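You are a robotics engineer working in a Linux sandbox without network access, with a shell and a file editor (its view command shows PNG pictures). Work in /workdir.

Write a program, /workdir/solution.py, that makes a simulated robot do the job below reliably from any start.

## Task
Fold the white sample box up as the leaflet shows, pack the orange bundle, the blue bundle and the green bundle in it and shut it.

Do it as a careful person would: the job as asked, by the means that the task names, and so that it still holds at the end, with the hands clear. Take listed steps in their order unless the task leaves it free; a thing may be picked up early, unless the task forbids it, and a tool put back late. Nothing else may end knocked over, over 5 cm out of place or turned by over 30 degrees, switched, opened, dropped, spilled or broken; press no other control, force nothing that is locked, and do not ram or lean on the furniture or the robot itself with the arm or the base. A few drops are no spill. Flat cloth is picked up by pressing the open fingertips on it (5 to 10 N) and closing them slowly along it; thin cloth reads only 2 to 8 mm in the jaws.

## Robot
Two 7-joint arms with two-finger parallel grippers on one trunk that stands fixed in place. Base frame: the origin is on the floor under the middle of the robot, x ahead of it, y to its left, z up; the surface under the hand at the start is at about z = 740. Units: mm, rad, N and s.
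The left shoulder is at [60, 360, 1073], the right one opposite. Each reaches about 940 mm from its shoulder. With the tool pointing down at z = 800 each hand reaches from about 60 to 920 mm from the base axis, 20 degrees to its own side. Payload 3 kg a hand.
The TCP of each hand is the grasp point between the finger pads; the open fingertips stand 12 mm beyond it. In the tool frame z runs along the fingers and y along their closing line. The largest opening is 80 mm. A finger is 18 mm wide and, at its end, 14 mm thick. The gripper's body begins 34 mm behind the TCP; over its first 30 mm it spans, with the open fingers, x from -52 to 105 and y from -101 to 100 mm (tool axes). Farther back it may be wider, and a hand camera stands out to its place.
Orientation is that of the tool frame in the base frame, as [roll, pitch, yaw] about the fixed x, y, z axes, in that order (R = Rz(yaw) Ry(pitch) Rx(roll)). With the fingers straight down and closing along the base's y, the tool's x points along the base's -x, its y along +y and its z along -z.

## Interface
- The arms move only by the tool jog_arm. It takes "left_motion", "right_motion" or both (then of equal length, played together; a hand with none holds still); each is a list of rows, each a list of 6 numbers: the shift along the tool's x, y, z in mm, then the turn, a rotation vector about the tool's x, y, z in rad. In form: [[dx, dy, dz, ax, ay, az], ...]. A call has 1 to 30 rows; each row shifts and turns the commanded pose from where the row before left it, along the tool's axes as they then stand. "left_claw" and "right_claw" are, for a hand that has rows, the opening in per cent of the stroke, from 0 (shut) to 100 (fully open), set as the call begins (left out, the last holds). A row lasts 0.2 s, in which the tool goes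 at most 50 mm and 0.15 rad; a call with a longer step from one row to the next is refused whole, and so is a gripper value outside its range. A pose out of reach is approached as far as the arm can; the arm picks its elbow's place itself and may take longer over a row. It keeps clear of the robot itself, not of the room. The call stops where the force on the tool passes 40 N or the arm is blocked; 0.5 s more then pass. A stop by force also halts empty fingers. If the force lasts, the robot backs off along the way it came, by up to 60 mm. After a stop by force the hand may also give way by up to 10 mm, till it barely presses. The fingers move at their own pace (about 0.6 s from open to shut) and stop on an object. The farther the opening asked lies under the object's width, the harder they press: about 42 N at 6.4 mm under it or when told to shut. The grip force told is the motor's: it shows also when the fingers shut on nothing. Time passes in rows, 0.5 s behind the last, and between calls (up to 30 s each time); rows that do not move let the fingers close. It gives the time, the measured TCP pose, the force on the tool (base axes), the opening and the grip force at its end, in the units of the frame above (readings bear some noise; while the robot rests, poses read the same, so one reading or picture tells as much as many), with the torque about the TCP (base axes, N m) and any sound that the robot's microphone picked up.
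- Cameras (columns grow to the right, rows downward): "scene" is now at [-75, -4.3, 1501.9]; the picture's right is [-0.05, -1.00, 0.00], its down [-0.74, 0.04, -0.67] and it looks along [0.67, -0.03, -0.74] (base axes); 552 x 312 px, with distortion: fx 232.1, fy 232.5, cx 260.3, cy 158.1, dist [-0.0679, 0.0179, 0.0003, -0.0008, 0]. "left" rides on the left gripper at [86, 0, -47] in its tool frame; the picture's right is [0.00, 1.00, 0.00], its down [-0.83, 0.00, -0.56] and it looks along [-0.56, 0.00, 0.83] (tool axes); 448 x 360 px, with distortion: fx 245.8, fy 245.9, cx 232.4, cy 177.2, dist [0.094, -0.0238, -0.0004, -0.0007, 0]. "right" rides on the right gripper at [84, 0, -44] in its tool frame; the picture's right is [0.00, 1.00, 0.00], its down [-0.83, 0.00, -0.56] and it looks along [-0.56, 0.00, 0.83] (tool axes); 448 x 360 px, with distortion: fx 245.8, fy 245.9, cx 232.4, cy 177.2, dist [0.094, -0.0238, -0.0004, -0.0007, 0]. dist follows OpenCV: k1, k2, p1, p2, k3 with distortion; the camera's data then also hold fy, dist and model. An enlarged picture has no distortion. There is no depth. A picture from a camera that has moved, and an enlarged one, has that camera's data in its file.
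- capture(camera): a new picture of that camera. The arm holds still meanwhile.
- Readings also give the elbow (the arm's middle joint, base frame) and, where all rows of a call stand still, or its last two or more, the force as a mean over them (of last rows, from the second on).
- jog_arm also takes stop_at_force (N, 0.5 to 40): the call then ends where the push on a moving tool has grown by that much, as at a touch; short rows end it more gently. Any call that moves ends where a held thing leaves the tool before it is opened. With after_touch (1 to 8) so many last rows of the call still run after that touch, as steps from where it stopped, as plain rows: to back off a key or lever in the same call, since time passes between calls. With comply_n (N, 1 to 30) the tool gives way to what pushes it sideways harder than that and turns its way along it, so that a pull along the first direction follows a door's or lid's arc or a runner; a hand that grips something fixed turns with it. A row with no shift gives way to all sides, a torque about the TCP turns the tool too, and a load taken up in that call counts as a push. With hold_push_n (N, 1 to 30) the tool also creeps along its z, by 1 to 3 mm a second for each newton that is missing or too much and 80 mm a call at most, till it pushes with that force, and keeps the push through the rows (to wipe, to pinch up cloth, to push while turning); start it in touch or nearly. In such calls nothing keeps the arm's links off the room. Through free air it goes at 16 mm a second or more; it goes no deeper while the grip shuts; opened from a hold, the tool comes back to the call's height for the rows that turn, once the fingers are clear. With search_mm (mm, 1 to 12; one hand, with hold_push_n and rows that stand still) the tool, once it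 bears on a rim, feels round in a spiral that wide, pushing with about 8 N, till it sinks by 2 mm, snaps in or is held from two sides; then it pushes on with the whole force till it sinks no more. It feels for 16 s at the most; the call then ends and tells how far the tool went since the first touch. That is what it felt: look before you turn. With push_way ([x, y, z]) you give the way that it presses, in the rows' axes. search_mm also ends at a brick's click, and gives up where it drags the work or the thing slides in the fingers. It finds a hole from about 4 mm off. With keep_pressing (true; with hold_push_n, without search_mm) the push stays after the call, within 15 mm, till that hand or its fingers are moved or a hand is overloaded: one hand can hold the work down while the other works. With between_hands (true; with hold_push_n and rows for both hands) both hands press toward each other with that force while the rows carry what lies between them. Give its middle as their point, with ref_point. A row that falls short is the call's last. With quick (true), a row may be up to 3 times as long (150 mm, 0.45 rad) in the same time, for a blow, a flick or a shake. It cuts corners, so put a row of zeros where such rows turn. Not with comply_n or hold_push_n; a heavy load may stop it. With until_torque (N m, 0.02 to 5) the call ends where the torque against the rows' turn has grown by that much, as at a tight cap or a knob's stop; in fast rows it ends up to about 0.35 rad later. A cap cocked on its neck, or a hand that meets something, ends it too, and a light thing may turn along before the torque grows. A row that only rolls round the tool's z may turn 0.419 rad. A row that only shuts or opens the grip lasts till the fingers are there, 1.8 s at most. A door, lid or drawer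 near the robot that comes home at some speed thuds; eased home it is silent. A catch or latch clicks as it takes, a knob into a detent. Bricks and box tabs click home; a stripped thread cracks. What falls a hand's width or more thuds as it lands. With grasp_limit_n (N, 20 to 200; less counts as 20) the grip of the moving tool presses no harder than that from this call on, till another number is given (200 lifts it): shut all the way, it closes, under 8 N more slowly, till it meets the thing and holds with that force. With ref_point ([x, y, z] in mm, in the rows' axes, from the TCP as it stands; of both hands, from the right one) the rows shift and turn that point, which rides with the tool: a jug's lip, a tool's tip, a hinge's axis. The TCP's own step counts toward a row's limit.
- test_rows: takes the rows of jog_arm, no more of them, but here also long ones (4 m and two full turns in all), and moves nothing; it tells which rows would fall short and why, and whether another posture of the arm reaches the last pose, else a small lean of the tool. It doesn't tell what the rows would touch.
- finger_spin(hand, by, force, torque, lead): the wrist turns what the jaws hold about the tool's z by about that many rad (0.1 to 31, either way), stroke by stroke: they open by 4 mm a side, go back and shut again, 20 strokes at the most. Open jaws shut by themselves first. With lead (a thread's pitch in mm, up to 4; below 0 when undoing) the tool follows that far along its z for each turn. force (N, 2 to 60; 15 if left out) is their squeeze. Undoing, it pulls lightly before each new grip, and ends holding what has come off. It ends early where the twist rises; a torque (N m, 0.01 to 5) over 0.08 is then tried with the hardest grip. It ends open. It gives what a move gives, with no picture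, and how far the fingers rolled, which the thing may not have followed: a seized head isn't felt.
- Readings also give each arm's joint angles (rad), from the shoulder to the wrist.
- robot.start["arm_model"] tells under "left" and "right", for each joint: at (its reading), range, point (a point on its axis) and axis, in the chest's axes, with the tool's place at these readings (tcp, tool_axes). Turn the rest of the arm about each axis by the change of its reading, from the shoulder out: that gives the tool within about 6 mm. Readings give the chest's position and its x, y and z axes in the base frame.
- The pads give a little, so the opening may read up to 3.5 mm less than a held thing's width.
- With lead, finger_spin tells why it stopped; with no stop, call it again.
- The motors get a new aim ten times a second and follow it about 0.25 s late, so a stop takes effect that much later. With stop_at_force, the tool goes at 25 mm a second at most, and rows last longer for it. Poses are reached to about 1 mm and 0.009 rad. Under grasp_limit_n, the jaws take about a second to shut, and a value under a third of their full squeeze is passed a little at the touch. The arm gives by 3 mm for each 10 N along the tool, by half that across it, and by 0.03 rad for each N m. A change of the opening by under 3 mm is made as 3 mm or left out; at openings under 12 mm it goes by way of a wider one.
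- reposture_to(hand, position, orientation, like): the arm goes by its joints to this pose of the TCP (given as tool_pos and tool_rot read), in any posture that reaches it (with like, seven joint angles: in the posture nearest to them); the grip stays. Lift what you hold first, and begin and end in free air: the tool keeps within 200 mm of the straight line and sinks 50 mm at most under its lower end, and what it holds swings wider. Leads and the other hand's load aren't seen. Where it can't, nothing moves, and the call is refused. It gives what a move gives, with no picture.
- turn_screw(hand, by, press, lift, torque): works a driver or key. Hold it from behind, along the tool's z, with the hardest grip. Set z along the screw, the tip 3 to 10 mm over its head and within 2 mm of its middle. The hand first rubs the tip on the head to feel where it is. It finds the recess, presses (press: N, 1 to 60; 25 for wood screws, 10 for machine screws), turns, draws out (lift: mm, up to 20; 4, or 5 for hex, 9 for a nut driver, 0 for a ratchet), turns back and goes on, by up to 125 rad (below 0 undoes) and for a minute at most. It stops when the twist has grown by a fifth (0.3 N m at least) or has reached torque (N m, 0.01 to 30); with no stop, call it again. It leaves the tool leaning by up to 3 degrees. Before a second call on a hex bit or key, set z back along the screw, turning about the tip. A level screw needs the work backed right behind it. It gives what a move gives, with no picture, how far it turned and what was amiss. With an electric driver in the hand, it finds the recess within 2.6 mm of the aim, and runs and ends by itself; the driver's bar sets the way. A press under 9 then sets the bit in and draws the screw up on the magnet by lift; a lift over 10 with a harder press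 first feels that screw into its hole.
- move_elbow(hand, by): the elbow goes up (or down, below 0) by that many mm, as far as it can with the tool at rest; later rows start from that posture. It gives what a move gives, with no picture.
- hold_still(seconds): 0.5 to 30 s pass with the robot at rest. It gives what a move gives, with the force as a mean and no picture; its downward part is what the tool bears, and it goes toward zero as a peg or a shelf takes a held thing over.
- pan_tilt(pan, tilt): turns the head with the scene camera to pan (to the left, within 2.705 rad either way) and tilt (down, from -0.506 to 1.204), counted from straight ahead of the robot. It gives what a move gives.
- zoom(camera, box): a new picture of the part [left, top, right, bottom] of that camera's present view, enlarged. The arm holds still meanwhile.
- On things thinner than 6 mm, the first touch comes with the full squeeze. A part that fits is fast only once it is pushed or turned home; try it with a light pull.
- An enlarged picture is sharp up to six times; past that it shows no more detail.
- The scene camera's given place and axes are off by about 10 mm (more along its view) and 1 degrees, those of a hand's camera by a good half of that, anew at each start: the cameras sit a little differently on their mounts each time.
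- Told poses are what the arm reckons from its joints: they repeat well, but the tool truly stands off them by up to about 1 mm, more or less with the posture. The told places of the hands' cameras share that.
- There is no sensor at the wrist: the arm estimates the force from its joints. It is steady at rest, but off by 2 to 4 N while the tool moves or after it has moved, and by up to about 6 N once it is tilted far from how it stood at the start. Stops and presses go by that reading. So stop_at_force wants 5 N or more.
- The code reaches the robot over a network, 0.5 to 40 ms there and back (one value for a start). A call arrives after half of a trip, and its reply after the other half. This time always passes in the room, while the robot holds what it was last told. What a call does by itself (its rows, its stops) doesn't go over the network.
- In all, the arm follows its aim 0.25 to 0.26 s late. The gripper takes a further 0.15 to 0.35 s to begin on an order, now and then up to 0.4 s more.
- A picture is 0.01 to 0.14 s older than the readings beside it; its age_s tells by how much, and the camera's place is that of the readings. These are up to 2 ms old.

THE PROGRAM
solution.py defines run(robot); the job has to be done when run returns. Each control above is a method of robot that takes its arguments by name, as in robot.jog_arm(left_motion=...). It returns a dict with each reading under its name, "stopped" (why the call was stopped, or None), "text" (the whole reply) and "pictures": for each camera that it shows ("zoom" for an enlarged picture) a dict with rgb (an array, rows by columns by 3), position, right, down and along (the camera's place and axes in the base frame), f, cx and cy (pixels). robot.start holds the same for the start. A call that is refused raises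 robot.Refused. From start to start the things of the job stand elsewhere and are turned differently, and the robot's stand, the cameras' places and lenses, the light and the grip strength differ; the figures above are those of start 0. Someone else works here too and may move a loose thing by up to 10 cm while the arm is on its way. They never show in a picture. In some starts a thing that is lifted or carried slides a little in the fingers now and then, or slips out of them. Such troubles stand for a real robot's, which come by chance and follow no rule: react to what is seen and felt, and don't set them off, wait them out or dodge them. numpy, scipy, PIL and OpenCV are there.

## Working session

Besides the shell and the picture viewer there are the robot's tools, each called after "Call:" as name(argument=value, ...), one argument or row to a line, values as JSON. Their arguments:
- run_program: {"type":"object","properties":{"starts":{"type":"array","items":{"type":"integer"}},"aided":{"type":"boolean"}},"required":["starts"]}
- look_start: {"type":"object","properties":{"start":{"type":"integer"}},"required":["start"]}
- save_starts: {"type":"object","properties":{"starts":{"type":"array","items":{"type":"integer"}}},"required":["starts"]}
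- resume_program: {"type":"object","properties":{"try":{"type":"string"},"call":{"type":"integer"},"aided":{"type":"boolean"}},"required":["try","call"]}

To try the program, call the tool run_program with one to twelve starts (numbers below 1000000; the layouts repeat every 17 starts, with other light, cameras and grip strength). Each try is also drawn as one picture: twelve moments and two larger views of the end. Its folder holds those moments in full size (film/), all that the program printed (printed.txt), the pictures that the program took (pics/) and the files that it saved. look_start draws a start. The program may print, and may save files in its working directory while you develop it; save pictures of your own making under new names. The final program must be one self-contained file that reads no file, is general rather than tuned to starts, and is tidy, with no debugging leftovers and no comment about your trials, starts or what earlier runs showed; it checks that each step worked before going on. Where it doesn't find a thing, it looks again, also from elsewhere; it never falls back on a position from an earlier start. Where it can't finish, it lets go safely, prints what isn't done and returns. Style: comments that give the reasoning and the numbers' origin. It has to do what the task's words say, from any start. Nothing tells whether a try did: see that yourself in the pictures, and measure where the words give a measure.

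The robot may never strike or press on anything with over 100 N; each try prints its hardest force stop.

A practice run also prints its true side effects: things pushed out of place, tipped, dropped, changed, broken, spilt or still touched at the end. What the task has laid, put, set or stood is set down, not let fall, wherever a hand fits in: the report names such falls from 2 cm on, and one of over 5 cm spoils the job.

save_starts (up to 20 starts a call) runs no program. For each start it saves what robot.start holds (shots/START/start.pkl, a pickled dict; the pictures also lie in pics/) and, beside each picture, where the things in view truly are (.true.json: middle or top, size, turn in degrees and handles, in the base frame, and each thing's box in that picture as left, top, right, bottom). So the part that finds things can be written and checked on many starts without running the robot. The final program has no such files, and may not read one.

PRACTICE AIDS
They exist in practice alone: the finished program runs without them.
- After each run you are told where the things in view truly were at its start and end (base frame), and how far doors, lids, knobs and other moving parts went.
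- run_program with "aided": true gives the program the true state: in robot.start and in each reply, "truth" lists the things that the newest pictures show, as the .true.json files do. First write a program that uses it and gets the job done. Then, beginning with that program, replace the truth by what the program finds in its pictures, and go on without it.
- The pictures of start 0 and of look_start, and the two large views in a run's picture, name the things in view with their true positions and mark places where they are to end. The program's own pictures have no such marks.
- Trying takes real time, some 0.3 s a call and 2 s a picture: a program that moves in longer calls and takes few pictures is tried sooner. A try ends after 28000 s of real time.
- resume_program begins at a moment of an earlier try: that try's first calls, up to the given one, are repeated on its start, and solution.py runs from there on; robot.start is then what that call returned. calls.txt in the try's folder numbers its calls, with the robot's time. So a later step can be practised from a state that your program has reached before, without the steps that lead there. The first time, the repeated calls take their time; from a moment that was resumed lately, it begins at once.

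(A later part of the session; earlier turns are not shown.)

```bash
cd /workdir; cat src/p1.py src/p2.py
```

```text
"""Fold the white sample box, pack the three bundles in it and shut it.

The cameras are first set right on the flat blank, whose die-cut is known.  From then on a model
of the folded box is fitted to the pictures before and after each step, and a step that has not
worked is done again.  Mostly one hand pins the card to the table while the other folds it.

Lengths are in mm, angles in degrees.  The box frame has its origin on the table under the
middle of the box's floor, with u toward the lid, v to the left of that and z up.  A hand is
named by the sign of its side: +1 is the left one, -1 the right one.
"""
import contextlib
import itertools
import re

import cv2
import numpy as np
from scipy.optimize import least_squares
from scipy.spatial.transform import Rotation

X, Y, Z = np.eye(3)
TABLE = 740.0


class Trouble(Exception):
    """A step did not go as it should."""


def vec(*parts):
    return np.array(parts, float)


def sin(angle):
    return np.sin(np.radians(angle))


def cos(angle):
    return np.cos(np.radians(angle))


def heading(angle):
    return vec(cos(angle), sin(angle))


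def turn(axis, angle):
    return Rotation.from_rotvec(np.radians(angle) * np.asarray(axis, float)).as_matrix()


def wrap(angle, period=360):
    return (angle + period / 2) % period - period / 2


def place(pose, points):
    """Points given in the frame of a thing that lies at pose, in the base frame.

    A pose is (x, y, yaw), followed by (height, slope, roll) unless the thing lies on the table.
    """
    points = np.asarray(points, float)
    if len(pose) > 3:
        points = points @ (turn(Y, pose[4]) @ turn(X, pose[5])).T + pose[3] * Z
    return points @ turn(Z, pose[2]).T + vec(pose[0], pose[1], TABLE)


def lying(spot, yaw, height=0, slope=0):
    return vec(spot[0], spot[1], yaw, height, slope, 0)


# ---------------------------------------------------------------- the box and the bundles

# The die-cut as measured on rectified pictures of the flat blank.  The card is 3 mm thick
# and folds about its middle layer.
HALF = 1.5
FLOOR_U, FLOOR_V = 61.4, 126.3
WALL = 53.1
EAR_U, SIDE_V, WING_V = 58.5, 179.5, 166.8
LID_U, LID_V, TUCK_U, END_U = 114.5, 122.3, 227.5, 272.7
MIDDLE = vec(50, 0, 0)
BUNDLE = vec(222, 44, 16)


def both_sides(outline):
    return outline + [(u, -v) for u, v in outline[::-1]]


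# Name: (parent, a point of the crease, its axis such that a positive angle folds up, outline).
PANELS = {
    "floor": (None, None, None, both_sides([(-FLOOR_U, FLOOR_V), (FLOOR_U, FLOOR_V)])),
    "front wall": ("floor", (-FLOOR_U, 0), Y, both_sides([(-114.3, 127.5), (-FLOOR_U, 127.5)])),
    "wall top": ("front wall", (-114.3, 0), Y, both_sides([(-121.3, 123.6), (-114.3, 123.6)])),
    "inner wall": ("wall top", (-121.3, 0), Y, both_sides(
        [(-172.4, 52.5), (-175.4, 54), (-175.4, 85.5), (-172.4, 87), (-172.4, 120.8),
         (-121.3, 123.6)])),
    "back wall": ("floor", (FLOOR_U, 0), -Y, both_sides([(FLOOR_U, FLOOR_V), (LID_U, FLOOR_V)])),
    "lid": ("back wall", (LID_U, 0), -Y, both_sides([(LID_U, LID_V), (TUCK_U, LID_V)])),
    "tuck": ("lid", (TUCK_U, 0), -Y, both_sides([(TUCK_U, 117.5), (END_U, 105.7)])),
}
for _s in (1, -1):
    PANELS["side", _s] = ("floor", (0, _s * FLOOR_V), _s * X, [
        (u, _s * v) for u, v in ((-EAR_U, FLOOR_V), (EAR_U, FLOOR_V), (EAR_U, SIDE_V), (-EAR_U, SIDE_V))])
    PANELS["wing", _s] = ("lid", (0, _s * LID_V), _s * X, [
        (u, _s * v) for u, v in ((121, LID_V), (221.7, LID_V), (203.5, WING_V), (170.5, WING_V),
                                 (151.5, 157.2), (137.5, 148), (127.5, 138.5), (122.3, 130))])
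    for _e in (1, -1):
        PANELS["ear", _s, _e] = (("side", _s), (_e * EAR_U, 0), -_e * Y, [
            (_e * u, _s * v) for u, v in ((EAR_U, 129), (118.3, 129), (118.3, 167.5), (98.3, 177.5), (EAR_U, 177.5))])


def outline_edges(outline, spacing, z=0):
    """Edge samples along a closed outline, clear of its corners.

    A sample is three points: one on the edge, one 1 mm outward and one 1 mm along it.
    """
    corners = np.array([(*corner, z) for corner in outline], float)
    following = np.roll(corners, -1, 0)
    up = np.sign(np.cross(corners, following)[:, 2].sum()) * Z
    edges = []
    for a, b in zip(corners, following):
        length = np.linalg.norm(b - a)
        along = (b - a) / length
        for distance in np.linspace(0, length, int(length / spacing) + 2)[1:-1]:
            point = a + distance * along
            edges.append([point, point + np.cross(along, up), point + along])
    return np.array(edges)


def flat_map():
    """For each square millimetre of the flat blank, the number of its panel (0 outside)."""
    labels = np.zeros((600, 600), np.uint8)
    for number, panel in enumerate(PANELS.values(), 1):
        cv2.fillPoly(labels, [np.int32(np.round(np.array(panel[3]) + 300))], number)
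    return labels


FLAT_MAP = flat_map()
RIMS = {name: outline_edges(panel[3], 5) for name, panel in PANELS.items()}

# The orange frame that is printed on the lid's outside.
PRINT = outline_edges(both_sides([(138, 106), (204, 106)]), 5, -HALF)
# Seen from outside, these panels end at this u against a steep face that lies in the shade.
BROWS = {"wall top": -114.3, "lid": TUCK_U}


def panel_at(points):
    u, v = np.clip(points[:, :2] + 300.5, 0, 599).astype(int).T
    return FLAT_MAP[v, u]


def panel_frames(folds):
    """For each panel, the (rotation, shift) from the flat blank to the folded box."""
    frames = {"floor": (np.eye(3), HALF * Z)}
    for name, (parent, point, axis, _) in PANELS.items():
        if parent:
            rotation, shift = frames[parent]
            fold, point = turn(axis, folds.get(name, 0)), vec(*point, 0)
            frames[name] = rotation @ fold, shift + rotation @ (point - fold @ point)
    return frames


def corners(folds, name):
    rotation, shift = panel_frames(folds)[name]
    return np.array([(*corner, 0) for corner in PANELS[name][3]]) @ rotation.T + shift


def first_hit(frames, eye, points):
    """How far behind each point its sight line first meets card (below 0: in front of it)."""
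    distance = np.linalg.norm(points - eye, axis=1)
    nearest = np.full(len(points), np.inf)
    for number, name in enumerate(PANELS, 1):
        rotation, shift = frames[name]
        start, ways = (eye - shift) @ rotation, (points - eye) @ rotation / distance[:, None]
        slope = np.copysign(np.maximum(np.abs(ways[:, 2]), 1e-6), ways[:, 2])
        reach = (np.copysign(HALF, start[2]) - start[2]) / slope
        met = (panel_at(start + reach[:, None] * ways) == number) & (reach > 0)
        nearest[met] = np.minimum(nearest, reach)[met]
    return nearest - distance


def box_edges(folds, eye, names=PANELS):
    """The edges where white faces end against something darker, as seen from the eye (box frame)."""
    frames = panel_frames(folds)
    edges, brows = [], []
    for name in names:
        rotation, shift = frames[name]
        sight = (eye - shift) @ rotation - RIMS[name][:, 0]
        shows = np.abs(sight[:, 2]) > 0.15 * np.linalg.norm(sight, axis=1)
        face = RIMS[name] + (HALF * np.sign(sight[:, 2:]) * Z)[:, None]
        brow = (np.abs(face[:, 0, 0] - BROWS.get(name, np.inf)) < 0.1) & (sight[:, 2] < 0)
        face[brow] += HALF * X
        edges.append((face @ rotation.T + shift)[shows])
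        brows.append(brow[shows])
    edges, brows = np.concatenate(edges), np.concatenate(brows)
    points, outward = edges[:, 0], edges[:, 1] - edges[:, 0]
    own, near, far = first_hit(frames, eye, np.vstack([points + d * outward for d in (-2.5, 2.5, 6)])).reshape(3, -1)
    # The foot of a wall is lost in its shadow.
    return edges[(own > -2) & (brows | np.isinf(near) & np.isinf(far)) & (points[:, 2] > 2.5)]


def box_cuts(folds, eye, names=PANELS):
    """The brown lines that face the eye: the raised panels' cut edges and the print (box frame)."""
    frames = panel_frames(folds)
    cuts = []
    for name in names:
        rotation, shift = frames[name]
        rim = RIMS[name]
        outward, sight = rim[:, 1] - rim[:, 0], (eye - shift) @ rotation - rim[:, 0]
        beside = rim[:, 0] + 1.5 * outward
        shows = (np.sum(sight * outward, 1) > 0.45 * np.linalg.norm(sight, axis=1)) & (panel_at(beside) == 0)
        cuts.append((np.stack([rim[:, 0], rim[:, 0] + Z, rim[:, 2], beside], 1) @ rotation.T + shift)[shows])
        if name == "lid" and ((eye - shift) @ rotation)[2] < -0.3 * np.linalg.norm(eye):
            cuts.append(PRINT[:, [0, 1, 2, 0]] @ rotation.T + shift)
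    cuts = np.concatenate(cuts)
    return cuts[(cuts[:, 0, 2] > 10) & (first_hit(frames, eye, cuts[:, 3]) > -0.5), :3]


# ---------------------------------------------------------------- pictures

class View:
    """A picture and its camera.  fix corrects the camera's told place: a small turn (rad)
    and a shift, both in the camera's own axes."""

    def __init__(self, picture, fix=np.zeros(6)):
        self.rgb = np.asarray(picture["rgb"], np.float32)
        # The weakest of the three colours tells white card from wood, mat and print alike.
        self.white = cv2.GaussianBlur(self.rgb.min(2), (0, 0), 0.6)
        self.brown = cv2.GaussianBlur(np.log((self.rgb[..., 0] + 15) / (self.rgb[..., 2] + 15)), (0, 0), 0.7)
        self.told_axes = np.array([picture["right"], picture["down"], picture["along"]], float)
        self.told_eye = np.array(picture["position"], float)
        self.focal = vec(picture["f"], picture.get("fy", picture["f"]))
        self.centre = vec(picture["cx"], picture["cy"])
        self.lens = np.array(picture.get("dist", np.zeros(5)), float)
        self.correct(fix)

    def correct(self, fix):
        self.axes = Rotation.from_rotvec(fix[:3]).as_matrix() @ self.told_axes
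        self.eye = self.told_eye + fix[3:] @ self.told_axes

    def eye_in(self, pose):
        return (self.eye - vec(pose[0], pose[1], TABLE)) @ turn(Z, pose[2])

    def project(self, points):
        ray = (points - self.eye) @ self.axes.T
        depth = np.maximum(ray[..., 2], 1)
        x, y = np.clip(ray[..., 0] / depth, -1.6, 1.6), np.clip(ray[..., 1] / depth, -1.6, 1.6)
        k1, k2, p1, p2, k3 = self.lens
        r2 = x * x + y * y
        radial = 1 + r2 * (k1 + r2 * (k2 + r2 * k3))
        bent = np.stack([x * radial + 2 * p1 * x * y + p2 * (r2 + 2 * x * x),
                         y * radial + 2 * p2 * x * y + p1 * (r2 + 2 * y * y)], -1)
        return bent * self.focal + self.centre

    def shows(self, pixels):
        return np.all((pixels >= 1) & (pixels <= vec(*self.white.shape[::-1]) - 2), -1)

    def sample(self, image, pixels):
        pixels = pixels.astype(np.float32)
        return cv2.remap(image, pixels[..., 0], pixels[..., 1], cv2.INTER_LINEAR,
                         borderMode=cv2.BORDER_REPLICATE)

    def from_above(self, image, xs, ys, z=0):
        """The image laid flat on a level plane, rows along x and columns along y."""
        pixels = self.project(np.stack(np.broadcast_arrays(xs[:, None], ys, TABLE + z), -1))
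        return self.sample(image, pixels), self.shows(pixels)

    def peaks(self, edges, window, image, spread, response):
        """Where, within window px across each edge, the response to the image's profile is
        greatest.  Gives the pixels found, the edges' normals in the picture and the responses."""
        pixels, normals = edge_normals(self.project(edges))
        offsets = np.arange(-window - 0.5, window + 0.6, 0.5)
        along = (normals[:, ::-1] * [-1, 1])[:, None]

        def profile(shift):
            lines = pixels[:, None] + (offsets + shift)[:, None] * normals[:, None]
            return np.mean([self.sample(image, lines + d * along) for d in range(-spread, spread + 1)], 0)

        if not len(edges):
            return pixels, normals, np.zeros(0)
        strength, height = response(profile)
        rows, best = np.arange(len(edges)), strength[:, 1:-1].argmax(1) + 1
        before, peak, after = (strength[rows, best + k] for k in (-1, 0, 1))
        fine = np.clip((after - before) / np.maximum(4 * peak - 2 * before - 2 * after, 1e-4), -1, 1)
        found = pixels + (offsets[best] + 0.5 * fine)[:, None] * normals
        return found, normals, height[rows, best] * self.shows(found)

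    def steps(self, edges, window, image=None):
        """Drops from bright to dark.  A true edge loses 45 % of its brightness within 2 px,
        which counts as 1; grain and creases lose a tenth."""
        def response(profile):
            inside, outside = profile(-1), profile(1)
            return inside - outside, (inside - outside) / (inside + 10) / 0.45

        return self.peaks(edges, window, self.white if image is None else image, 1, response)

    def ridges(self, cuts, window):
        """Brown lines.  A cut edge is a sixth browner than what lies beside it, which counts as 1."""
        def response(profile):
            beside = 2 + 2 * self.focal[0] / np.linalg.norm(cuts[0, 0] - self.eye)
            middle, flanks = profile(0), np.array([profile(-beside), profile(beside)])
            return middle - flanks.mean(0), (middle - flanks.max(0)) * 6

        # Averaged over a whole wave of the corrugation.
        return self.peaks(cuts, window, self.brown, 3, response)


def edge_normals(edges):
    """Points and outward unit normals of edge samples that were brought into a plane."""
    along = edges[:, 2, :2] - edges[:, 0, :2]
    normals = along[:, ::-1] * [1, -1] / (np.linalg.norm(along, axis=1)[:, None] + 1e-9)
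    return edges[:, 0, :2], normals * np.sign(np.sum(normals * (edges[:, 1] - edges[:, 0])[:, :2], 1))[:, None]


# From this response on, a step or a ridge is taken as seen.
CLEAR = 0.35
ALL_ROUND = np.arange(0.0, 360, 4)


def search(view, image, edges, centre, reach, yaws, step=4):
    """The poses near centre at which the edges best meet drops in the image, best first."""
    span, margin = int(reach / step), int(np.abs(edges).max() * 2 / step) + 2
    grid = step * np.arange(-span - margin, span + margin + 1)
    top, shown = view.from_above(cv2.GaussianBlur(image, (0, 0), 0.7), centre[0] + grid, centre[1] + grid)
    slope_x, slope_y = np.gradient(cv2.GaussianBlur(np.log(top + 15), (0, 0), 1.1))
    # Clipping makes the score count edges met instead of favouring a few harsh ones.
    drops = [np.clip(-slope_x * cos(a) - slope_y * sin(a), -0.05, 0.1) * shown for a in np.arange(0, 360, 15)]
    results = []
    for yaw in yaws:
        rays = place((*centre[:2], yaw), edges) - view.eye
        points, normals = edge_normals(view.eye + rays * (TABLE - view.eye[2]) / rays[..., 2:])
        cells = np.clip(np.round((points - centre[:2]) / step).astype(int) + margin, 0, 2 * margin)
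        ways = np.round(np.degrees(np.arctan2(normals[:, 1], normals[:, 0])) / 15).astype(int) % 24
        score = sum(drops[way][i:i + 2 * span + 1, j:j + 2 * span + 1] for (i, j), way in zip(cells, ways))
        i, j = np.unravel_index(score.argmax(), score.shape)
        results.append((score[i, j], vec(centre[0] + step * (i - span), centre[1] + step * (j - span), yaw)))
    return [pose for _, pose in sorted(results, key=lambda result: -result[0])]


def fit_pose(view, edges, pose, windows=(5, 3, 2, 2), image=None, cuts=np.zeros((0, 3, 3))):
    """Refine a pose on the picture; also gives the share of edges and cuts that agree."""
    start, points = np.array(pose, float), np.concatenate([edges[:, 0], cuts[:, 0]])
    for window in windows:
        found, normals, height = map(np.concatenate, zip(view.steps(place(pose, edges), window, image),
                                                         view.ridges(place(pose, cuts), window)))
        # Shaded faces give weak steps that are easily mistaken, so strong ones count more.
        weights = (height > CLEAR) * np.clip(height, 0, 1) ** 1.5

        def misses(guess):
            return np.sum((view.project(place(guess, points)) - found) * normals, 1)

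        def costs(guess):
            # The slight pull toward the start keeps what the picture doesn't show.
            return np.r_[weights * np.arctan(misses(guess) * 3 / window), 0.03 * (guess - start)]

        pose = least_squares(costs, pose).x
    return pose, np.mean((height > CLEAR) & (np.abs(misses(pose)) < 0.6 * windows[-1]))


def fit_box(view, folds, pose, windows=(5, 3, 2, 2), unsure=()):
    """Refine the box's pose on all its panels but the unsure ones."""
    eye, names = view.eye_in(pose), [name for name in PANELS if name not in unsure]
    return fit_pose(view, box_edges(folds, eye, names), pose, windows, cuts=box_cuts(folds, eye, names))


def find_box(view, folds, centre, reach, yaws, windows=(5, 3, 2, 2), unsure=()):
    """The box's pose near centre and the share of its outline that the picture confirms."""
    results, names = [], [name for name in PANELS if name not in unsure]
    for yaw_group in np.array_split(yaws, 1 + len(yaws) // 16):
        edges = box_edges(folds, view.eye_in((*centre[:2], yaw_group.mean())), names)
        pose = search(view, view.white, edges[::3], centre, reach, yaw_group)[0]
        results.append(fit_box(view, folds, pose, windows, unsure))
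    return max(results, key=lambda result: result[1])


def calibrate(shots, pose):
    """Find the flat blank's true pose and every camera's fix from (camera, view) pairs.

    The cameras are told wrong by some 10 mm, but the arms' own poses are good.  A hand
    camera's error turns with the hand while the blank stays, so pictures from several sides
    tell the two apart; the blank in turn is the target that sets the scene camera right.
    Also gives the share of edges that agree in the worst picture.
    """
    cameras = sorted({camera for camera, _ in shots})
    told_error = vec(0.015, 0.015, 0.015, 8, 8, 8)
    seen_at = [find_box(view, {}, pose, 60, pose[2] + np.arange(-4.0, 4.1, 2))[0] for _, view in shots]
    guess = np.r_[pose, np.zeros(7 * len(cameras))]

    def misses(guess):
        for (camera, view), (points, found, normals) in zip(shots, matches):
            own = guess[3:].reshape(-1, 7)[cameras.index(camera)]
            view.correct(own[:6] * told_error)
            # The last number of a camera is how far, in px, white bleeds past its edge.
            yield np.sum((view.project(place(guess[:3], points)) - found) * normals, 1) + 0.3 * own[6]

    for window in (6, 4, 2, 2):
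        matches, counts = [], []
        for (_, view), seen in zip(shots, seen_at):
            edges = box_edges({}, view.eye_in(seen))
            found, normals, height = view.steps(place(seen, edges), window)
            clear = height > CLEAR
            matches.append((edges[clear, 0], found[clear], normals[clear]))
            counts.append(max(50, view.shows(found).sum()))
        guess = least_squares(lambda guess: np.concatenate([*misses(guess), guess[3:]]), guess,
                              loss="soft_l1" if window == 6 else "cauchy", f_scale=window / 4).x
        agree = min(np.sum(np.abs(miss) < 1.2) / count for miss, count in zip(misses(guess), counts))
        seen_at = [guess[:3]] * len(shots)
    return guess[:3], dict(zip(cameras, guess[3:].reshape(-1, 7)[:, :6] * told_error)), agree


def fit_folds(view, pose, folds, *choices):
    """Measure fold angles by trying them; a choice is (names, angles), and each of its
    angles is either one for all the names or one for each.

    Gives the folds that fit best and how clearly those panels' edges show there (0 to 1).
    """
    names = [name for group, _ in choices for name in group]
    results = []
    for angles in itertools.product(*(angles for _, angles in choices)):
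        tried = dict(folds)
        for (group, _), angle in zip(choices, angles):
            tried.update(zip(group, np.broadcast_to(angle, len(group)).tolist()))
        seen = np.r_[view.steps(place(pose, box_edges(tried, view.eye_in(pose), names)), 0)[2],
                     view.ridges(place(pose, box_cuts(tried, view.eye_in(pose), names)), 0)[2]]
        clearness = np.clip(seen, -0.3, 1).sum() / (len(seen) + 4)
        results.append((tried, clearness))
    return max(results, key=lambda result: result[1])


def rectangle(u0, u1, half_width):
    return both_sides([(u0, half_width), (u1, half_width)])


def inward(edges):
    """The same edges for a shape that is darker than what lies round it."""
    return np.stack([edges[:, 0], 2 * edges[:, 0] - edges[:, 1], edges[:, 2]], 1)


# The top of a bundle, measured on rectified pictures: white, with two coloured fields that
# the paper band parts.
BAND = (-44.5, -14.5)
FIELDS = np.concatenate([outline_edges(rectangle(*ends, 18.8), 4, BUNDLE[2])
                         for ends in ((-91, BAND[0]), (BAND[1], 103.5))])
BUNDLE_RIM = outline_edges(rectangle(-111, 111, 22), 4, BUNDLE[2])


def balanced(view, white):
    """The picture's three colours without the camera's cast; white is the card's colour."""
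    return cv2.split(cv2.GaussianBlur(view.rgb, (0, 0), 0.7) * np.float32(white.mean() / white) + 8)


def colourfulness(view, colour, white):
    """An image that is bright where the picture has a bundle's colour."""
    red, green, blue = balanced(view, white)
    ratio = {"orange": np.minimum(red / green, green / blue),
             "blue": blue / np.maximum(red, green),
             "green": green / np.maximum(red, blue)}[colour]
    return 100 * np.clip(ratio, 1, 2) ** 2


def paleness(view, white):
    """An image that is bright on a bundle's bare paper, which is a tenth bluer than the card."""
    red, green, blue = balanced(view, white)
    ratio = blue / np.maximum(red, green)
    # Blue print, with its blurred fringe, is far bluer than that.
    ratio[cv2.dilate(ratio, np.ones((5, 5), np.uint8)) > 1.35] = 0.7
    return 8 * np.sqrt(blue) * np.minimum(ratio, 1.15) ** 8


# A bundle that slips may turn over as it falls.  Its pose then still is that of the side which
# it lies on, and its flip tells how far its print is turned about its length: 0, 180 or +-90.
def section(flip):
    """The width and the height of a bundle."""
    return BUNDLE[1:] if flip % 180 == 0 else BUNDLE[:0:-1]


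def bare_edges(flip, eye):
    """Where the bare paper of a flipped bundle ends as seen from the eye: at its outline or its
    print, and at the band, which goes all the way round."""
    outline, band = [], []
    for face in {0, 90, -90} - {flip}:
        width, depth = section(flip + face)
        rim, strip = (outline_edges(rectangle(*ends, width / 2), spacing, depth / 2) @ turn(X, face).T
                      + section(flip)[1] / 2 * Z for ends, spacing in (((-111, 111), 4), (BAND, 2)))
        sight, outward = eye - rim[:, 0], rim[:, 1] - rim[:, 0]
        if sight[0] @ turn(X, face)[:, 2] > 0.2 * np.linalg.norm(sight[0]):
            last = (np.sum(sight * outward, 1) < 0) | (outward @ turn(X, flip)[:, 2] > 0.5)
            outline.append(rim[last & ((rim[:, 0, 0] < BAND[0]) | (rim[:, 0, 0] > BAND[1]))])
            band.append(inward(strip[np.abs(strip[:, 1, 0] - strip[:, 0, 0]) > 0.5]))
    return np.concatenate(outline), np.concatenate(band)


def bare_share(view, image, pose, flip):
    """How well a flipped bundle at pose agrees with the picture.  Other pale strips lack the
    band, which is all but black in the image."""
    outline, band = (view.steps(place(pose, edges), 1, image)[2] for edges in bare_edges(flip, view.eye_in(pose)))
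    return np.sqrt(np.mean(outline > CLEAR) * np.mean(band > 1))


def fit_bundle(view, image, pose, flip, lie=np.zeros(6)):
    """Refine a bundle's pose; gives the share of edges that agree, too.  lie is how it is raised
    and tipped besides."""
    def laid(*edges):
        return place(lie, np.concatenate(edges)) - TABLE * Z

    if flip:
        pose, _ = fit_pose(view, laid(*bare_edges(flip, view.eye_in(pose))), pose, (6, 4, 2, 2), image)
        return pose, bare_share(view, image, np.r_[pose, lie[len(pose):]], flip)
    pose, coloured = fit_pose(view, laid(FIELDS), pose, (4, 2), image)
    pose, bordered = fit_pose(view, laid(inward(FIELDS), BUNDLE_RIM), pose, (2, 1.5))
    return pose, np.sqrt(coloured * bordered)


def find_bundle(view, colour, white, centre, reach, yaws, flip=0, height=0, slope=0):
    """The pose of a bundle that lies at this height and slope, and its fit."""
    image = paleness(view, white) if flip else colourfulness(view, colour, white)
    lie, poses = lying((0, 0), 0, height, slope), []
    # Which of the bare sides show depends on the yaw.
    for group in np.array_split(yaws, 1 + len(yaws) // 12 if flip else 1):
        edges = np.concatenate(bare_edges(flip, view.eye_in((*centre[:2], group.mean())))) if flip else FIELDS
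        poses += search(view, image, place(lie, edges[::2]) - TABLE * Z, centre, reach, group, 3)[:1 if flip else 4]
    pose, share = max((fit_bundle(view, image, pose, flip, lie) for pose in poses), key=lambda result: result[1])
    return lying(pose, pose[2], height, slope), share


def find_bundle_astray(view, witness, colour, white, centre):
    """The whole pose, the fit and the flip of a bundle that may have fallen on something.

    From as close as a hand's camera, the size and shape of its print tell how it lies.  Its
    bare paper shows less sharply, so there the view of a witness has to agree.
    """
    # Level on the card, on other bundles or across the walls, or leaning with one end down.
    lies = [(height, 0) for height in (3, 25, 50)]
    lies += [(3 + BUNDLE[0] / 2 * abs(sin(slope)), slope) for slope in (-24, -12, 12, 24)]
    coloured, pale, pale_too = colourfulness(view, colour, white), paleness(view, white), paleness(witness, white)
    results = []
    for tried in (0, 180, 90, -90):
        for lie in lies:
            fits = [find_bundle(view, colour, white, centre, 110, ALL_ROUND, tried, *lie)]
            for _ in range(2):
                fits.append(fit_bundle(view, pale if tried else coloured, fits[-1][0], tried))
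            if tried:
                results += [(pose, (share + bare_share(witness, pale_too, pose, tried)) / 2, tried)
                            for pose, share in fits]
            else:
                results.append((*fits[-1], 0))
        pose, share, flip = max(results, key=lambda result: result[1])
        # Print that agrees this well leaves no doubt.
        if not flip and share > 0.75:
            break
    if flip % 180:
        # Of the two upright faces, the one toward the camera either has the print or hasn't.
        side = np.sign(view.eye_in(pose)[1])
        face = view.project(place(pose, [[(u, side * 8, 22) for u in range(-90, 91, 10)]]))
        flip = int(side) * (-90 if np.median(view.sample(coloured, face)) > 130 else 90)
    return pose, share, flip


# The work mat is this deep, and the table's front edge lies this far before it.
MAT_DEPTH, MAT_MARGIN = 460, 32


def find_mat(view, white, centre):
    """The pose of the middle of the mat's front edge and its half width, or None.

    The robot faces its table squarely.  The mat is what lies round centre as far as the
    first strips of bare wood.
    """
    red, green, blue = balanced(view, white)
    orange = cv2.dilate(np.uint8(red > 1.55 * green), np.ones((5, 5), np.uint8))
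    wood = np.float32((red > 1.1 * green) & (red > 1.4 * blue) & (orange == 0))
    outward = np.arange(100.0, 480, 2)

    def first_wood(start, way, half_width):
        across = np.arange(-half_width, half_width, 5.0)[:, None] * np.cross(Z, way)
        share = view.sample(wood, view.project(vec(*start, TABLE) + outward[:, None, None] * way + across)).mean(1)
        onset = np.r_[0, 0, share[4:] - share[:-4], 0, 0] > 0.2
        return outward[onset.argmax()] + 2 if onset.any() else np.nan

    front = centre[0] - first_wood(centre[:2], -X, 300)
    left, right = (first_wood((front + MAT_DEPTH / 2, centre[1]), way, 200) for way in (Y, -Y))
    return None if np.isnan(left + right) else (vec(front, centre[1] + (left - right) / 2, 0), (left + right) / 2)
```

```bash
cd /workdir; cat src/p3.py; sed -n 1,330p src/p4.py
```

```text
# ---------------------------------------------------------------- the arms

NAME = {1: "left", -1: "right"}
# Fingers straight down and closing along y, with the hand's camera toward the robot.
DOWN = np.diag([-1.0, 1, -1])
# The fingertips stand this far beyond the TCP; a finger is this thick at its end.
TIP, FINGER = 12, 13.5
# Where a hand waits: out of the scene camera's sight of the mat.  The joints (the same for
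# both, as the arms are mirrored) put the elbow outward, since the forearms meet otherwise.
HOME, HOME_JOINTS = vec(500, 420, 1000), [-1.88, 0.88, 1.85, 2.44, -0.91, 1.22, -1.04]
# With the tool upright a hand gets 797 mm from the axis of its shoulder.
SHOULDER, REACH = vec(60, 360), 780


def across(hand, lean=0, tilt=0):
    """Tool axes with the jaws closing along x and the camera on the hand's own side.

    lean tips the hand back toward the robot, tilt out to its own side.
    """
    return turn(Y, -lean) @ turn(X, -hand * tilt) @ turn(Z, -90 * hand) @ DOWN


def on_finger(hand, ahead, up=0):
    """For a hand held across, the point ahead of the jaws' middle and up from the tips."""
    return vec(0, hand * ahead, TIP - up)


def side_of(point):
    return 1 if point[1] > 0 else -1


def wrist(hand, pose):
    """Of the two ways round to grip a long thing at pose, the yaw that the wrist has room for."""
    return wrap(pose[2] + 45 * hand, 180) - 45 * hand


def shifted(pose, by):
    return pose[0] + by, pose[1]


def reaches(hand, points):
    return np.linalg.norm(points[..., :2] - SHOULDER * [1, hand], axis=-1) < REACH


def shortfall(reply):
    """What a reply says of poses that were missed by more than the arm gives anyway."""
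    text = " ".join(f"{key}: {reply[key]}" for key in reply if "out of reach" in key)
    misses = re.findall(r"short by ([\d.]+) mm and ([\d.]+) rad", text)
    return "" if misses and all(float(mm) < 3 and float(rad) < 0.1 for mm, rad in misses) else text


class Arms:
    """Moves the tools through poses, each a (position, axes) of the TCP in the base frame."""

    def __init__(self, robot):
        self.robot, self.reply, self.heard = robot, robot.start, ""
        self.aim = {hand: self.pose(hand) for hand in NAME}

    def call(self, control, **arguments):
        try:
            reply = getattr(self.robot, control)(**arguments)
        except self.robot.Refused as refusal:
            raise Trouble(f"{control} was refused: {refusal}") from refusal
        if "left_tool_pos" in reply:
            self.reply = reply
        self.heard += reply.get("heard") or ""
        return reply

    def reading(self, hand, what):
        return np.array(self.reply[f"{NAME[hand]}_{what}"], float)

    def pose(self, hand):
        return self.reading(hand, "tool_pos"), Rotation.from_euler("xyz", self.reading(hand, "tool_rot")).as_matrix()

    def lag(self, hand):
        """How far the tool is from its aim; the arm gives, so this also tells of a contact."""
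        return self.pose(hand)[0] - self.aim[hand][0]

    def take_aim(self, hand):
        """After a stop, the robot's aim is where the tool would be without its load: the arm
        gives 0.3 mm a newton along the tool and half that across it."""
        position, axes = self.pose(hand)
        self.aim[hand] = position - axes @ (vec(0.15, 0.15, 0.3) * (self.reading(hand, "wrist_force") @ axes)), axes

    def wait(self, seconds):
        self.call("hold_still", seconds=seconds)

    def move(self, paths, jaws=None, step=30, swing=8, still=0, carrying=False, **options):
        """Take each hand through its list of poses, by at most step mm and swing degrees a row.

        jaws gives openings in mm, still adds rows at rest.  Tells whether a touch that was
        asked for ended the move; any other stop or a pose not reached is trouble.
        """
        rows = self.rows(paths, step, swing, still)
        claws = {f"{NAME[hand]}_claw": float(opening) / 0.8 for hand, opening in (jaws or {}).items()}
        while rows:
            motions = {f"{NAME[hand]}_motion": [] for hand in paths}
            for row in rows[:30]:
                for hand, (position, axes) in row.items():
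                    last_position, last_axes = self.aim[hand]
                    spin = Rotation.from_matrix(last_axes.T @ axes).as_rotvec()
                    motions[f"{NAME[hand]}_motion"].append(np.r_[(position - last_position) @ last_axes, spin].tolist())
                    self.aim[hand] = position, axes
            reply = self.call("jog_arm", **motions, **claws, **options)
            stop = reply["stopped"] or shortfall(reply)
            if not stop:
                rows, claws = rows[30:], {}
                continue
            for hand in paths:
                self.take_aim(hand)
            if "held thing" in stop and not carrying:
                # Card that only lay between the jaws has come clear of them; go on.
                rest = rows[min(int(re.search(r"row (\d+)", stop)[1]), len(rows) - 1):]
                rows, claws = self.rows({hand: [row[hand] for row in rest] for hand in paths}, step, swing, 0), {}
            elif "stop_at_force" in options and "as much as was asked" in stop:
                return True
            else:
                raise Trouble(stop)
        return False

    def rows(self, paths, step, swing, still):
        """The poses between, one {hand: pose} a row; the hands pass their poses together."""
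        rows, here = [], {hand: self.aim[hand] for hand in paths}
        for index in range(max(map(len, paths.values()))):
            goal = {hand: path[min(index, len(path) - 1)] for hand, path in paths.items()}
            shift = {hand: goal[hand][0] - here[hand][0] for hand in paths}
            spin = {hand: Rotation.from_matrix(here[hand][1].T @ goal[hand][1]).as_rotvec() for hand in paths}
            count = int(max(max(np.linalg.norm(shift[hand]) / step, np.degrees(np.linalg.norm(spin[hand])) / swing)
                            for hand in paths) - 1e-6) + 1
            rows += [{hand: (here[hand][0] + share * shift[hand],
                             here[hand][1] @ Rotation.from_rotvec(share * spin[hand]).as_matrix()) for hand in paths}
                     for share in np.arange(1, count + 1) / count]
            here = goal
        return rows + [here] * still

    def fly(self, paths, jaws=None, **options):
        """A quick move through free air, put right if the robot's aim has drifted from ours."""
        self.move(paths, jaws, step=48, **options)
        adrift = [hand for hand in paths if np.linalg.norm(self.lag(hand)) > 2
                  or np.abs(self.pose(hand)[1] - self.aim[hand][1]).max() > 0.015]
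        if adrift:
            self.aim.update({hand: self.pose(hand) for hand in adrift})
            self.move({hand: paths[hand][-1:] for hand in adrift}, **options)

    def grip(self, hand, opening, **options):
        """Work the jaws on the spot and give the opening that they come to."""
        try:
            self.move({hand: [self.aim[hand]]}, {hand: opening}, still=4, **options)
        except Trouble:
            # The jolt of the jaws meeting a thing can stop a call; a lasting load stops it again.
            self.move({hand: [self.aim[hand]]}, {hand: opening}, still=4, **options)
        return float(self.reading(hand, "opening"))

    def back_off(self, hand, by):
        """Leave a contact.  A press or a hold moves the robot's aim, so ours is taken anew."""
        self.aim[hand] = self.pose(hand)
        self.move({hand: [shifted(self.aim[hand], by)]}, still=1)
        self.aim[hand] = self.pose(hand)

    def let_go(self):
        """From any state, free the fingers and draw them out the way they point."""
        for hand in NAME:
            self.aim[hand] = self.pose(hand)
            if self.aim[hand][0][2] < TABLE + 230:
                with contextlib.suppress(Trouble):
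                    # Empty shut jaws stay shut, lest they push the card beside them.
                    if self.reading(hand, "opening") > 1:
                        self.grip(hand, min(80, self.reading(hand, "opening") + 16), grasp_limit_n=200)
                    self.back_off(hand, -70 * self.aim[hand][1][:, 2])
                    self.back_off(hand, 60 * Z)

    def home(self):
        goals = {hand: (HOME * [1, hand, 1], across(hand)) for hand in NAME}
        with contextlib.suppress(Trouble):
            self.fly({hand: [goal] for hand, goal in goals.items()})
        for hand, (position, axes) in goals.items():
            if np.abs(self.reading(hand, "joint angles") - HOME_JOINTS).max() > 0.2:
                self.call("reposture_to", hand=NAME[hand], position=position.tolist(), like=HOME_JOINTS,
                          orientation=Rotation.from_matrix(axes).as_euler("xyz").tolist())
                self.aim[hand] = self.pose(hand)


# ---------------------------------------------------------------- room on the table

# A patch is (u from, u to, v from, v to).  A claim is a pose with patches in its frame.
BUNDLE_POINTS = np.array([(u, v, 0) for u in np.linspace(-111, 111, 13) for v in (-22, 22)])
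GRIP_POINTS = np.array([(u, v, 0) for u in (-12, 12) for v in (-42, -30, 30, 42)])
BODY_POINTS = np.array([(u, v, 0) for u in (-25, 25) for v in (-101, 0, 101)])
BUNDLE_PATCH, GRIP_PATCH = (-111, 111, -22, 22), (-12, 12, -42, 42)
# The folded tray; the same with room for a finger's thick root between it and a bundle;
# and all that may stand up, with the ears at their widest.
TRAY_PATCH, TRAY_ROOM, RAISED_PATCH = (-63, 61, -128, 128), (-63, 61, -158, 158), (-120, 275, -160, 160)


def footprint(folds, height=0):
    """The patches that those of the box's panels cover which reach above that height."""
    return [(u.min(), u.max(), v.min(), v.max())
            for u, v, z in (corners(folds, name).T for name in PANELS) if z.max() > height]


def finger_patch(side, u, edge):
    """What the shut fingers take up when they come down beside a flap's edge."""
    return (u - 11, u + 11, *sorted((side * edge, side * (edge + 6 + 2 * FINGER))))


def gap(points, claims):
    """The least distance from each set of points (the last axis but one) to the claims."""
    least = np.inf
    for pose, patches in claims:
        local = (points[..., :2] - pose[:2]) @ turn(Z, pose[2])[:2, :2]
        for u0, u1, v0, v1 in patches:
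            beyond = np.maximum(np.maximum(vec(u0, v0) - local, local - vec(u1, v1)), 0)
            least = np.minimum(least, np.hypot(beyond[..., 0], beyond[..., 1]).min(-1))
    return least


def slide_path(start, goal):
    """Box poses from start to goal, with the turn made about its middle, where it needs least room."""
    first = vec(*place(start, MIDDLE)[:2], start[2])
    last = vec(*place(goal, MIDDLE)[:2], start[2] + wrap(goal[2] - start[2]))
    stops = [first, last]
    if abs(last[2] - first[2]) > 45:
        # A long turn is made on the spot and further forward, which leaves the mat's back
        # corners to the bundles.
        stops[1:1] = [vec(last[0] - 45, last[1], yaw) for yaw in (first[2], last[2])]
    stages = np.concatenate([np.linspace(a, b, 4 + int(abs(b[2] - a[2]) / 8)) for a, b in zip(stops, stops[1:])])
    return [stage - turn(Z, stage[2]) @ MIDDLE for stage in stages]


# ---------------------------------------------------------------- the job

COLOURS = ("orange", "blue", "green")
# The middle of a wing's straight edge.
WING_U = 187
WING_ROOM = [TRAY_ROOM, *(finger_patch(side, WING_U, WING_V) for side in NAME)]
# A crease keeps 0.59 of the angle that it was held at for 8 s, and stays wherever it is
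# left up to 8 degrees short of that.
HOLD_SECONDS = 8
# Fingertips this high above a bundle's underside pass over the flat card beside it.  At the
# greater height the hand's body passes over a side, and the pads still have 6 mm of the bundle.
GRIP_Z, HIGH_GRIP = 5, 9.5
# A carried bundle's underside: 15 mm above the walls, or 8 mm above another bundle.
HIGH, LOW = 72, 24
# The stack's place: the middle between the inner wall with the tuck and the back ears.
STACK_U = 3
# An opening that holds the card with half of the full squeeze.
PINCH = 1.5
# The height of the folded front wall's top, which is also that of the shut lid.
WALL_TOP = 58.5
LID_PANELS = ["back wall", "lid", "tuck", ("wing", 1), ("wing", -1)]
# Where back wall and lid come to rest when they are let go on the way up: first the wall's
# crease yields, then the lid's, and at last the tuck or the wings hold both.
LID_STATES = [*((wall, wall / 8) for wall in range(0, 45, 3)), *itertools.product((45, 48), range(6, 58, 2)),
              *itertools.product((84, 88), range(60, 94, 2))]


def on_tuck(wall, lid, tuck, radius, out=0):
    """For these three folds, the (u, z) of a point that far along the tuck and outside it."""
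    angle = wall + lid + tuck
    return (vec(FLOOR_U, HALF) + WALL * heading(wall) + (TUCK_U - LID_U) * heading(wall + lid)
            + radius * heading(angle) + out * heading(angle - 90))


class Eyes:
    """Knows where the box, the mat and the bundles are."""

    def __init__(self, robot):
        self.arms = Arms(robot)
        self.fix = dict.fromkeys(("scene", "left", "right"), np.zeros(6))
        self.scene = self.box = self.mat = self.mat_half = self.white = None
        self.folds, self.bundles, self.flips, self.packed = {}, {}, dict.fromkeys(COLOURS, 0), []
        # A bundle's pose and a place along it, for each time that the fingers met something there.
        self.snags = []

    def picture(self, camera):
        return View(self.arms.call("capture", camera=camera)["pictures"][camera], self.fix[camera])

    def zoom(self, pose, u0, u1, half_width, heights=(0,)):
        """An enlarged scene picture of a block that is given in the frame of pose."""
        pixels = self.scene.project(place(pose, list(itertools.product((u0, u1), (-half_width, half_width), heights))))
        size = vec(*self.scene.white.shape[::-1])
        middle = (pixels.min(0) + pixels.max(0)) / 2
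        half = np.clip(np.ptp(pixels, axis=0) / 2, size / 12, size / 2)
        middle = np.clip(middle, half, size - half)
        part = np.r_[middle - half, middle + half].round().astype(int).tolist()
        return View(self.arms.call("zoom", camera="scene", box=part)["pictures"]["zoom"], self.fix["scene"])

    def zoom_on_box(self, names=PANELS):
        u, v = np.concatenate([PANELS[name][3] for name in names]).T
        return self.zoom(self.box, u.min() - 15, u.max() + 15, np.abs(v).max() + 15, (0, 60))

    def hand_picture(self, hand, over, axes):
        self.arms.fly({hand: [(over, axes)]}, {hand: 80}, still=2)
        return self.picture(NAME[hand])

    def wide_views(self):
        """Ever other looks at the whole mat: from the head, then from each hand."""
        self.arms.home()
        yield self.zoom(self.mat, -150, MAT_DEPTH + 20, self.mat_half + 70)
        for hand in NAME:
            view = self.hand_picture(hand, place(self.mat, (120, hand * 150, 330)), DOWN)
            self.arms.home()
            yield view

    def survey(self):
        """Find the flat blank, set the cameras right on it, then find the mat and the bundles."""
        for pan in (None, None, 0.0, 0.35, -0.35):
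            self.arms.home()
            if pan is not None:
                self.arms.call("pan_tilt", pan=pan, tilt=0.83)
            self.scene = self.picture("scene")
            # The windows are wide because the camera is not yet set right.
            self.box, share = find_box(self.scene, {}, vec(620, 0), 400, np.arange(0.0, 360, 3), (8, 6, 5))
            if share > 0.5 and self.calibrated() and self.found_mat():
                return self.look_at_bundles()
        raise Trouble("the flat box is not to be seen on its mat")

    def calibrated(self):
        shots = []
        middle = place(self.box, MIDDLE)
        for hand in NAME:
            # Two places far apart for each of two turns of the hand: the shifts show how
            # the camera is turned, the turns show how it is shifted.
            for ahead, aside, height, axes in ((140, 130, 250, across(hand)), (-170, 130, 230, across(hand)),
                                               (-130, 190, 300, DOWN), (-130, -130, 230, DOWN)):
                over = middle + vec(ahead, hand * aside, height)
                over[:2] = min(over[0], 730), hand * max(hand * over[1], -120)
                shots.append((NAME[hand], self.hand_picture(hand, over, axes)))
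            self.arms.home()
        shots.append(("scene", self.zoom_on_box()))
        pose, fix, share = calibrate(shots, self.box)
        if share > 0.6:
            self.box, self.fix = pose, fix
            self.scene.correct(fix["scene"])
        return share > 0.6

    def found_mat(self):
        view = self.zoom((*place(self.box, MIDDLE)[:2], 0), -330, 400, 480)
        card = place(self.box, [[(u, v, 2 * HALF) for u in range(-100, 201, 20) for v in range(-100, 101, 20)]])
        self.white = np.median(view.sample(view.rgb, view.project(card))[0], 0)
        self.mat, self.mat_half = find_mat(view, self.white, place(self.box, MIDDLE)) or (None, None)
        return self.mat is not None

    def look_at_box(self, unsure=()):
        """With the hands away, find the box again by all its panels but the unsure ones."""
        views = self.wide_views()
        for _ in range(4):
            self.box, share = self.refind_box(self.zoom_on_box(), unsure)
            if share > 0.45:
                return
            for view in itertools.islice(views, 1):
                self.box, _ = find_box(view, self.folds, place(self.mat, (150, 0, 0)), 300, ALL_ROUND, unsure=unsure)
        raise Trouble("the box is not to be seen")

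    def refind_box(self, view, unsure=()):
        """The box's pose, where it was unless it fits clearly better elsewhere, and the fit."""
        here = fit_box(view, self.folds, self.box, unsure=unsure)
        if here[1] > 0.7:
            return here
        elsewhere = find_box(view, self.folds, self.box, 120, self.box[2] + np.arange(-30, 31, 3), unsure=unsure)
        elsewhere = fit_box(view, self.folds, elsewhere[0], unsure=unsure)
        return elsewhere if elsewhere[1] > here[1] + 0.1 else here

    def confirm_box(self):
        """With the hands over it and hiding much of it, make sure nobody has moved the box."""
        pose, share = self.refind_box(self.zoom_on_box(), ["tuck"])
        moved = np.abs(wrap(pose - self.box) * [1, 1, 2]).max() if share > 0.3 else 0
        # Such a look is good to 2 mm, and a hand that is already there may be 8 mm out.
        if moved > 2.5:
            self.box = pose
        if moved > 8:
            raise Trouble("the box has been moved")

    def close_views(self, names):
        """Ever other looks at some of the box's panels: from the head, then from each hand."""
        yield self.zoom_on_box([*names, "floor"])
        u, v, _ = np.concatenate([corners(self.folds, name) for name in names]).mean(0)
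        for hand in NAME:
            view = self.hand_picture(hand, place(self.box, (u, v / 2, 240)) + vec(-70, hand * 50, 0), DOWN)
            self.arms.home()
            yield view

    def measure(self, *choices):
        """Measure folds (see fit_folds), note those of the clearest look and tell its clearness."""
        names = [name for group, _ in choices for name in group]
        looks = []
        for view in self.close_views(names):
            for pose in (self.box, fit_box(view, self.folds, self.box, unsure=names)[0]):
                looks.append(fit_folds(view, pose, self.folds, *choices))
            self.folds, clearness = max(looks, key=lambda look: look[1])
            if clearness > CLEAR:
                break
        return clearness

    def bundle_near(self, colour, pose, reach=20):
        """A close look at a bundle that should lie level at pose; None if it doesn't."""
        view = self.zoom(pose, -125 - reach, 125 + reach, 30 + reach, (BUNDLE[2],))
        yaws = pose[2] + np.arange(-8, 9, 2)
        found, share = find_bundle(view, colour, self.white, pose, reach, yaws, self.flips[colour], pose[3])
        # In the hand, its body hides a third of the bundle.
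        return found if share > 0.35 else None

    def on_edge(self, colour):
        return self.flips[colour] % 180 != 0

    def others(self, colour, height=0):
        """What the other bundles claim, of those that reach above that height."""
        return [(pose, [BUNDLE_PATCH]) for name, pose in self.bundles.items()
                if name != colour and pose[3] + BUNDLE[2] > height]

    def on_something(self, colour, pose):
        """Whether a bundle at pose overlaps the box or another bundle by more than a few mm."""
        claims = [(self.box, footprint(self.folds)), *self.others(colour)]
        return gap(place(pose, BUNDLE_POINTS * [1, 0.7, 1]), claims) == 0

    def look_at_bundles(self):
        """Find the bundles that are still to be packed."""
        missing = [colour for colour in COLOURS if colour not in self.packed]
        for view in self.wide_views():
            missing = [colour for colour in missing if not self.found_bundle(colour, view)]
            if not missing:
                return
        raise Trouble(f"the {missing[0]} bundle is not to be seen")

    def found_bundle(self, colour, view):
        pose, share = find_bundle(view, colour, self.white, place(self.mat, (200, 0, 0)), 420, ALL_ROUND)
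        # Print that lies flat agrees by two thirds or more.
        if share > 0.6 and not self.on_something(colour, pose):
            self.flips[colour] = 0
            close = self.bundle_near(colour, pose)
            self.bundles[colour] = pose if close is None else close
            return True
        if share < 0.45:
            halves = place(self.mat, [(200, side * (self.mat_half - 200), 0) for side in NAME])
            bare = [find_bundle(view, colour, self.white, half, 200, ALL_ROUND, flip)
                    for half in halves for flip in (180, 90)]
            pose, _ = max((pose, share + 0.2), *bare, key=lambda result: result[1])
        # From a little to its side, one upright face shows as well.
        over = vec(min(pose[0] - 90, 700), pose[1] + 70 * np.sign(sin(2 * pose[2])), TABLE + 240)
        near_view = self.hand_picture(side_of(over), over, DOWN)
        pose, share, flip = find_bundle_astray(near_view, view, colour, self.white, pose)
        self.arms.home()
        if share < (0.6 if flip else 0.45):
            return False
        self.bundles[colour], self.flips[colour] = pose, flip
        return True


class Job(Eyes):
    """Does the steps of the leaflet, and packs the bundles before the lid is raised."""

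    def at(self, u, v, z, axes, point=TIP * Z, box=None):
        """The pose that puts a point of the tool at a place; place and axes in the box frame."""
        box = self.box if box is None else box
        axes = turn(Z, box[2]) @ axes
        return place(box, (u, v, z)) - axes @ point, axes

    def go(self, hand, *poses, jaws=None, **options):
        return self.arms.move({hand: list(poses)}, None if jaws is None else {hand: jaws}, **options)

    def attempt(self, action, done, what, tries=3):
        """Do a step until a look shows that it has worked."""
        for _ in range(tries):
            try:
                action()
            except Trouble as trouble:
                print(f"While trying to {what}: {trouble}")
                self.arms.let_go()
            self.arms.home()
            if done():
                return
        raise Trouble(f"could not {what}")

    @property
    def facing(self):
        """+1 while the lid lies away from the robot, -1 while it lies toward it."""
        return 1 if cos(self.box[2]) > 0 else -1

    @property
    def near_hand(self):
        return side_of(place(self.box, MIDDLE))

    def hold_down(self, hand, u, v, axes, force, z=2 * HALF):
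        """Pin the card with the fingertips, for as long as this hand is left alone."""
        # The last rows are short, as card on a table is hard.
        self.go(hand, *(self.at(u, v, z + above, axes) for above in (15, 7, 3.5, 2, 0.8, -0.4, -1.7, -3)))
        # Begun in the air, the press would overshoot; 3 mm too deep is some 10 N.
        self.go(hand, self.arms.aim[hand], still=3, hold_push_n=force, keep_pressing=True,
                push_way=(-Z @ self.arms.aim[hand][1]).tolist())
        if abs(self.arms.lag(hand)[2] - 3) > 4:
            raise Trouble("the holding fingers did not come down on the card")

    def lift_edge(self, hand, finger, length, bite, clearance):
        """Raise a flat flap to 60 degrees; finger(out, z) is the pose that has the working face
        of the finger that far from the crease and its tip that high.

        Nothing gets under a flap, so the finger leans on its cut edge, aiming bite too far,
        and takes it up by friction.  The tip passes clearance above the table.
        """
        def beside(z):
            return finger(length + 6, z)

        # An edge of 3 mm can't be met without feeling for the table first.
        if self.go(hand, beside(3), stop_at_force=9):
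            raise Trouble("the fingers met something beside the flap")
        self.go(hand, beside(-2.5), step=0.9, still=1)
        low = (self.arms.pose(hand)[0] - beside(0)[0])[2] + clearance
        self.go(hand, beside(3))
        self.arms.aim[hand] = self.arms.pose(hand)
        self.go(hand, beside(low))
        self.go(hand, finger(length - bite, low), step=3.5, still=1)
        self.go(hand, *(finger((length - bite) * cos(angle), low + (length - 4) * sin(angle))
                        for angle in (2, 5, 9, 14, 20, 27, 34, 42)))
        # The flap now stays at 20 degrees, and its edge can be taken 12 mm up the finger,
        # where it won't slip off.
        self.go(hand, beside(25), beside(low + 2), step=12)
        self.go(hand, *(finger((length - 5) * cos(angle), low + max(length * sin(angle) - 12, 2))
                        for angle in range(15, 61, 5)), step=5)

    # ------------------------------------------------------------ making room

    def clear(self, claims):
        """Move every bundle that lies in the way of the claims to a free place on the mat."""
        for _ in range(6):
            self.look_at_bundles()
            moves = self.ways_out(claims)
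            if not moves:
                return
            try:
                self.move_bundle(*moves[0])
            except Trouble as trouble:
                print(f"While making room: {trouble}")
                self.arms.let_go()
        raise Trouble("could not get the bundles out of the way")

    def ways_out(self, claims):
        """For each bundle in the way of the claims: its colour, a hand and the nearest free pose."""
        spots = place(self.mat, [(a, b, 0) for a in np.arange(90, MAT_DEPTH - 125, 12)
                                 for b in np.arange(10 - self.mat_half, self.mat_half - 9, 6)])
        bundles, moves = dict(self.bundles), []
        for colour, pose in self.bundles.items():
            in_the_way = gap(place(pose, BUNDLE_POINTS), claims) <= 2 or self.on_something(colour, pose)
            if colour in self.packed or not (in_the_way or self.on_edge(colour)):
                continue
            hand = side_of(pose[:2] - place(self.box, MIDDLE)[:2])
            others = [other for name, other in bundles.items() if name != colour]
            free = spots[reaches(hand, spots)]
            for points, taken in ((BUNDLE_POINTS, [(self.box, [*footprint(self.folds), TRAY_ROOM]), *claims]),
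                                  (BUNDLE_POINTS, [(other, [BUNDLE_PATCH, GRIP_PATCH]) for other in others]),
                                  (GRIP_POINTS, [(other, [BUNDLE_PATCH]) for other in others])):
                free = free[gap(free[:, None] + points, taken) > np.full(len(free), 20 if self.on_edge(colour) else 6)]
            if not len(free):
                raise Trouble(f"there is no free place for the {colour} bundle")
            spot = min(free, key=lambda spot: np.linalg.norm(spot[:2] - pose[:2]))
            bundles[colour] = lying(spot, pose[2] + wrap(-pose[2], 180))
            moves.append((colour, hand, bundles[colour]))
        return moves
```

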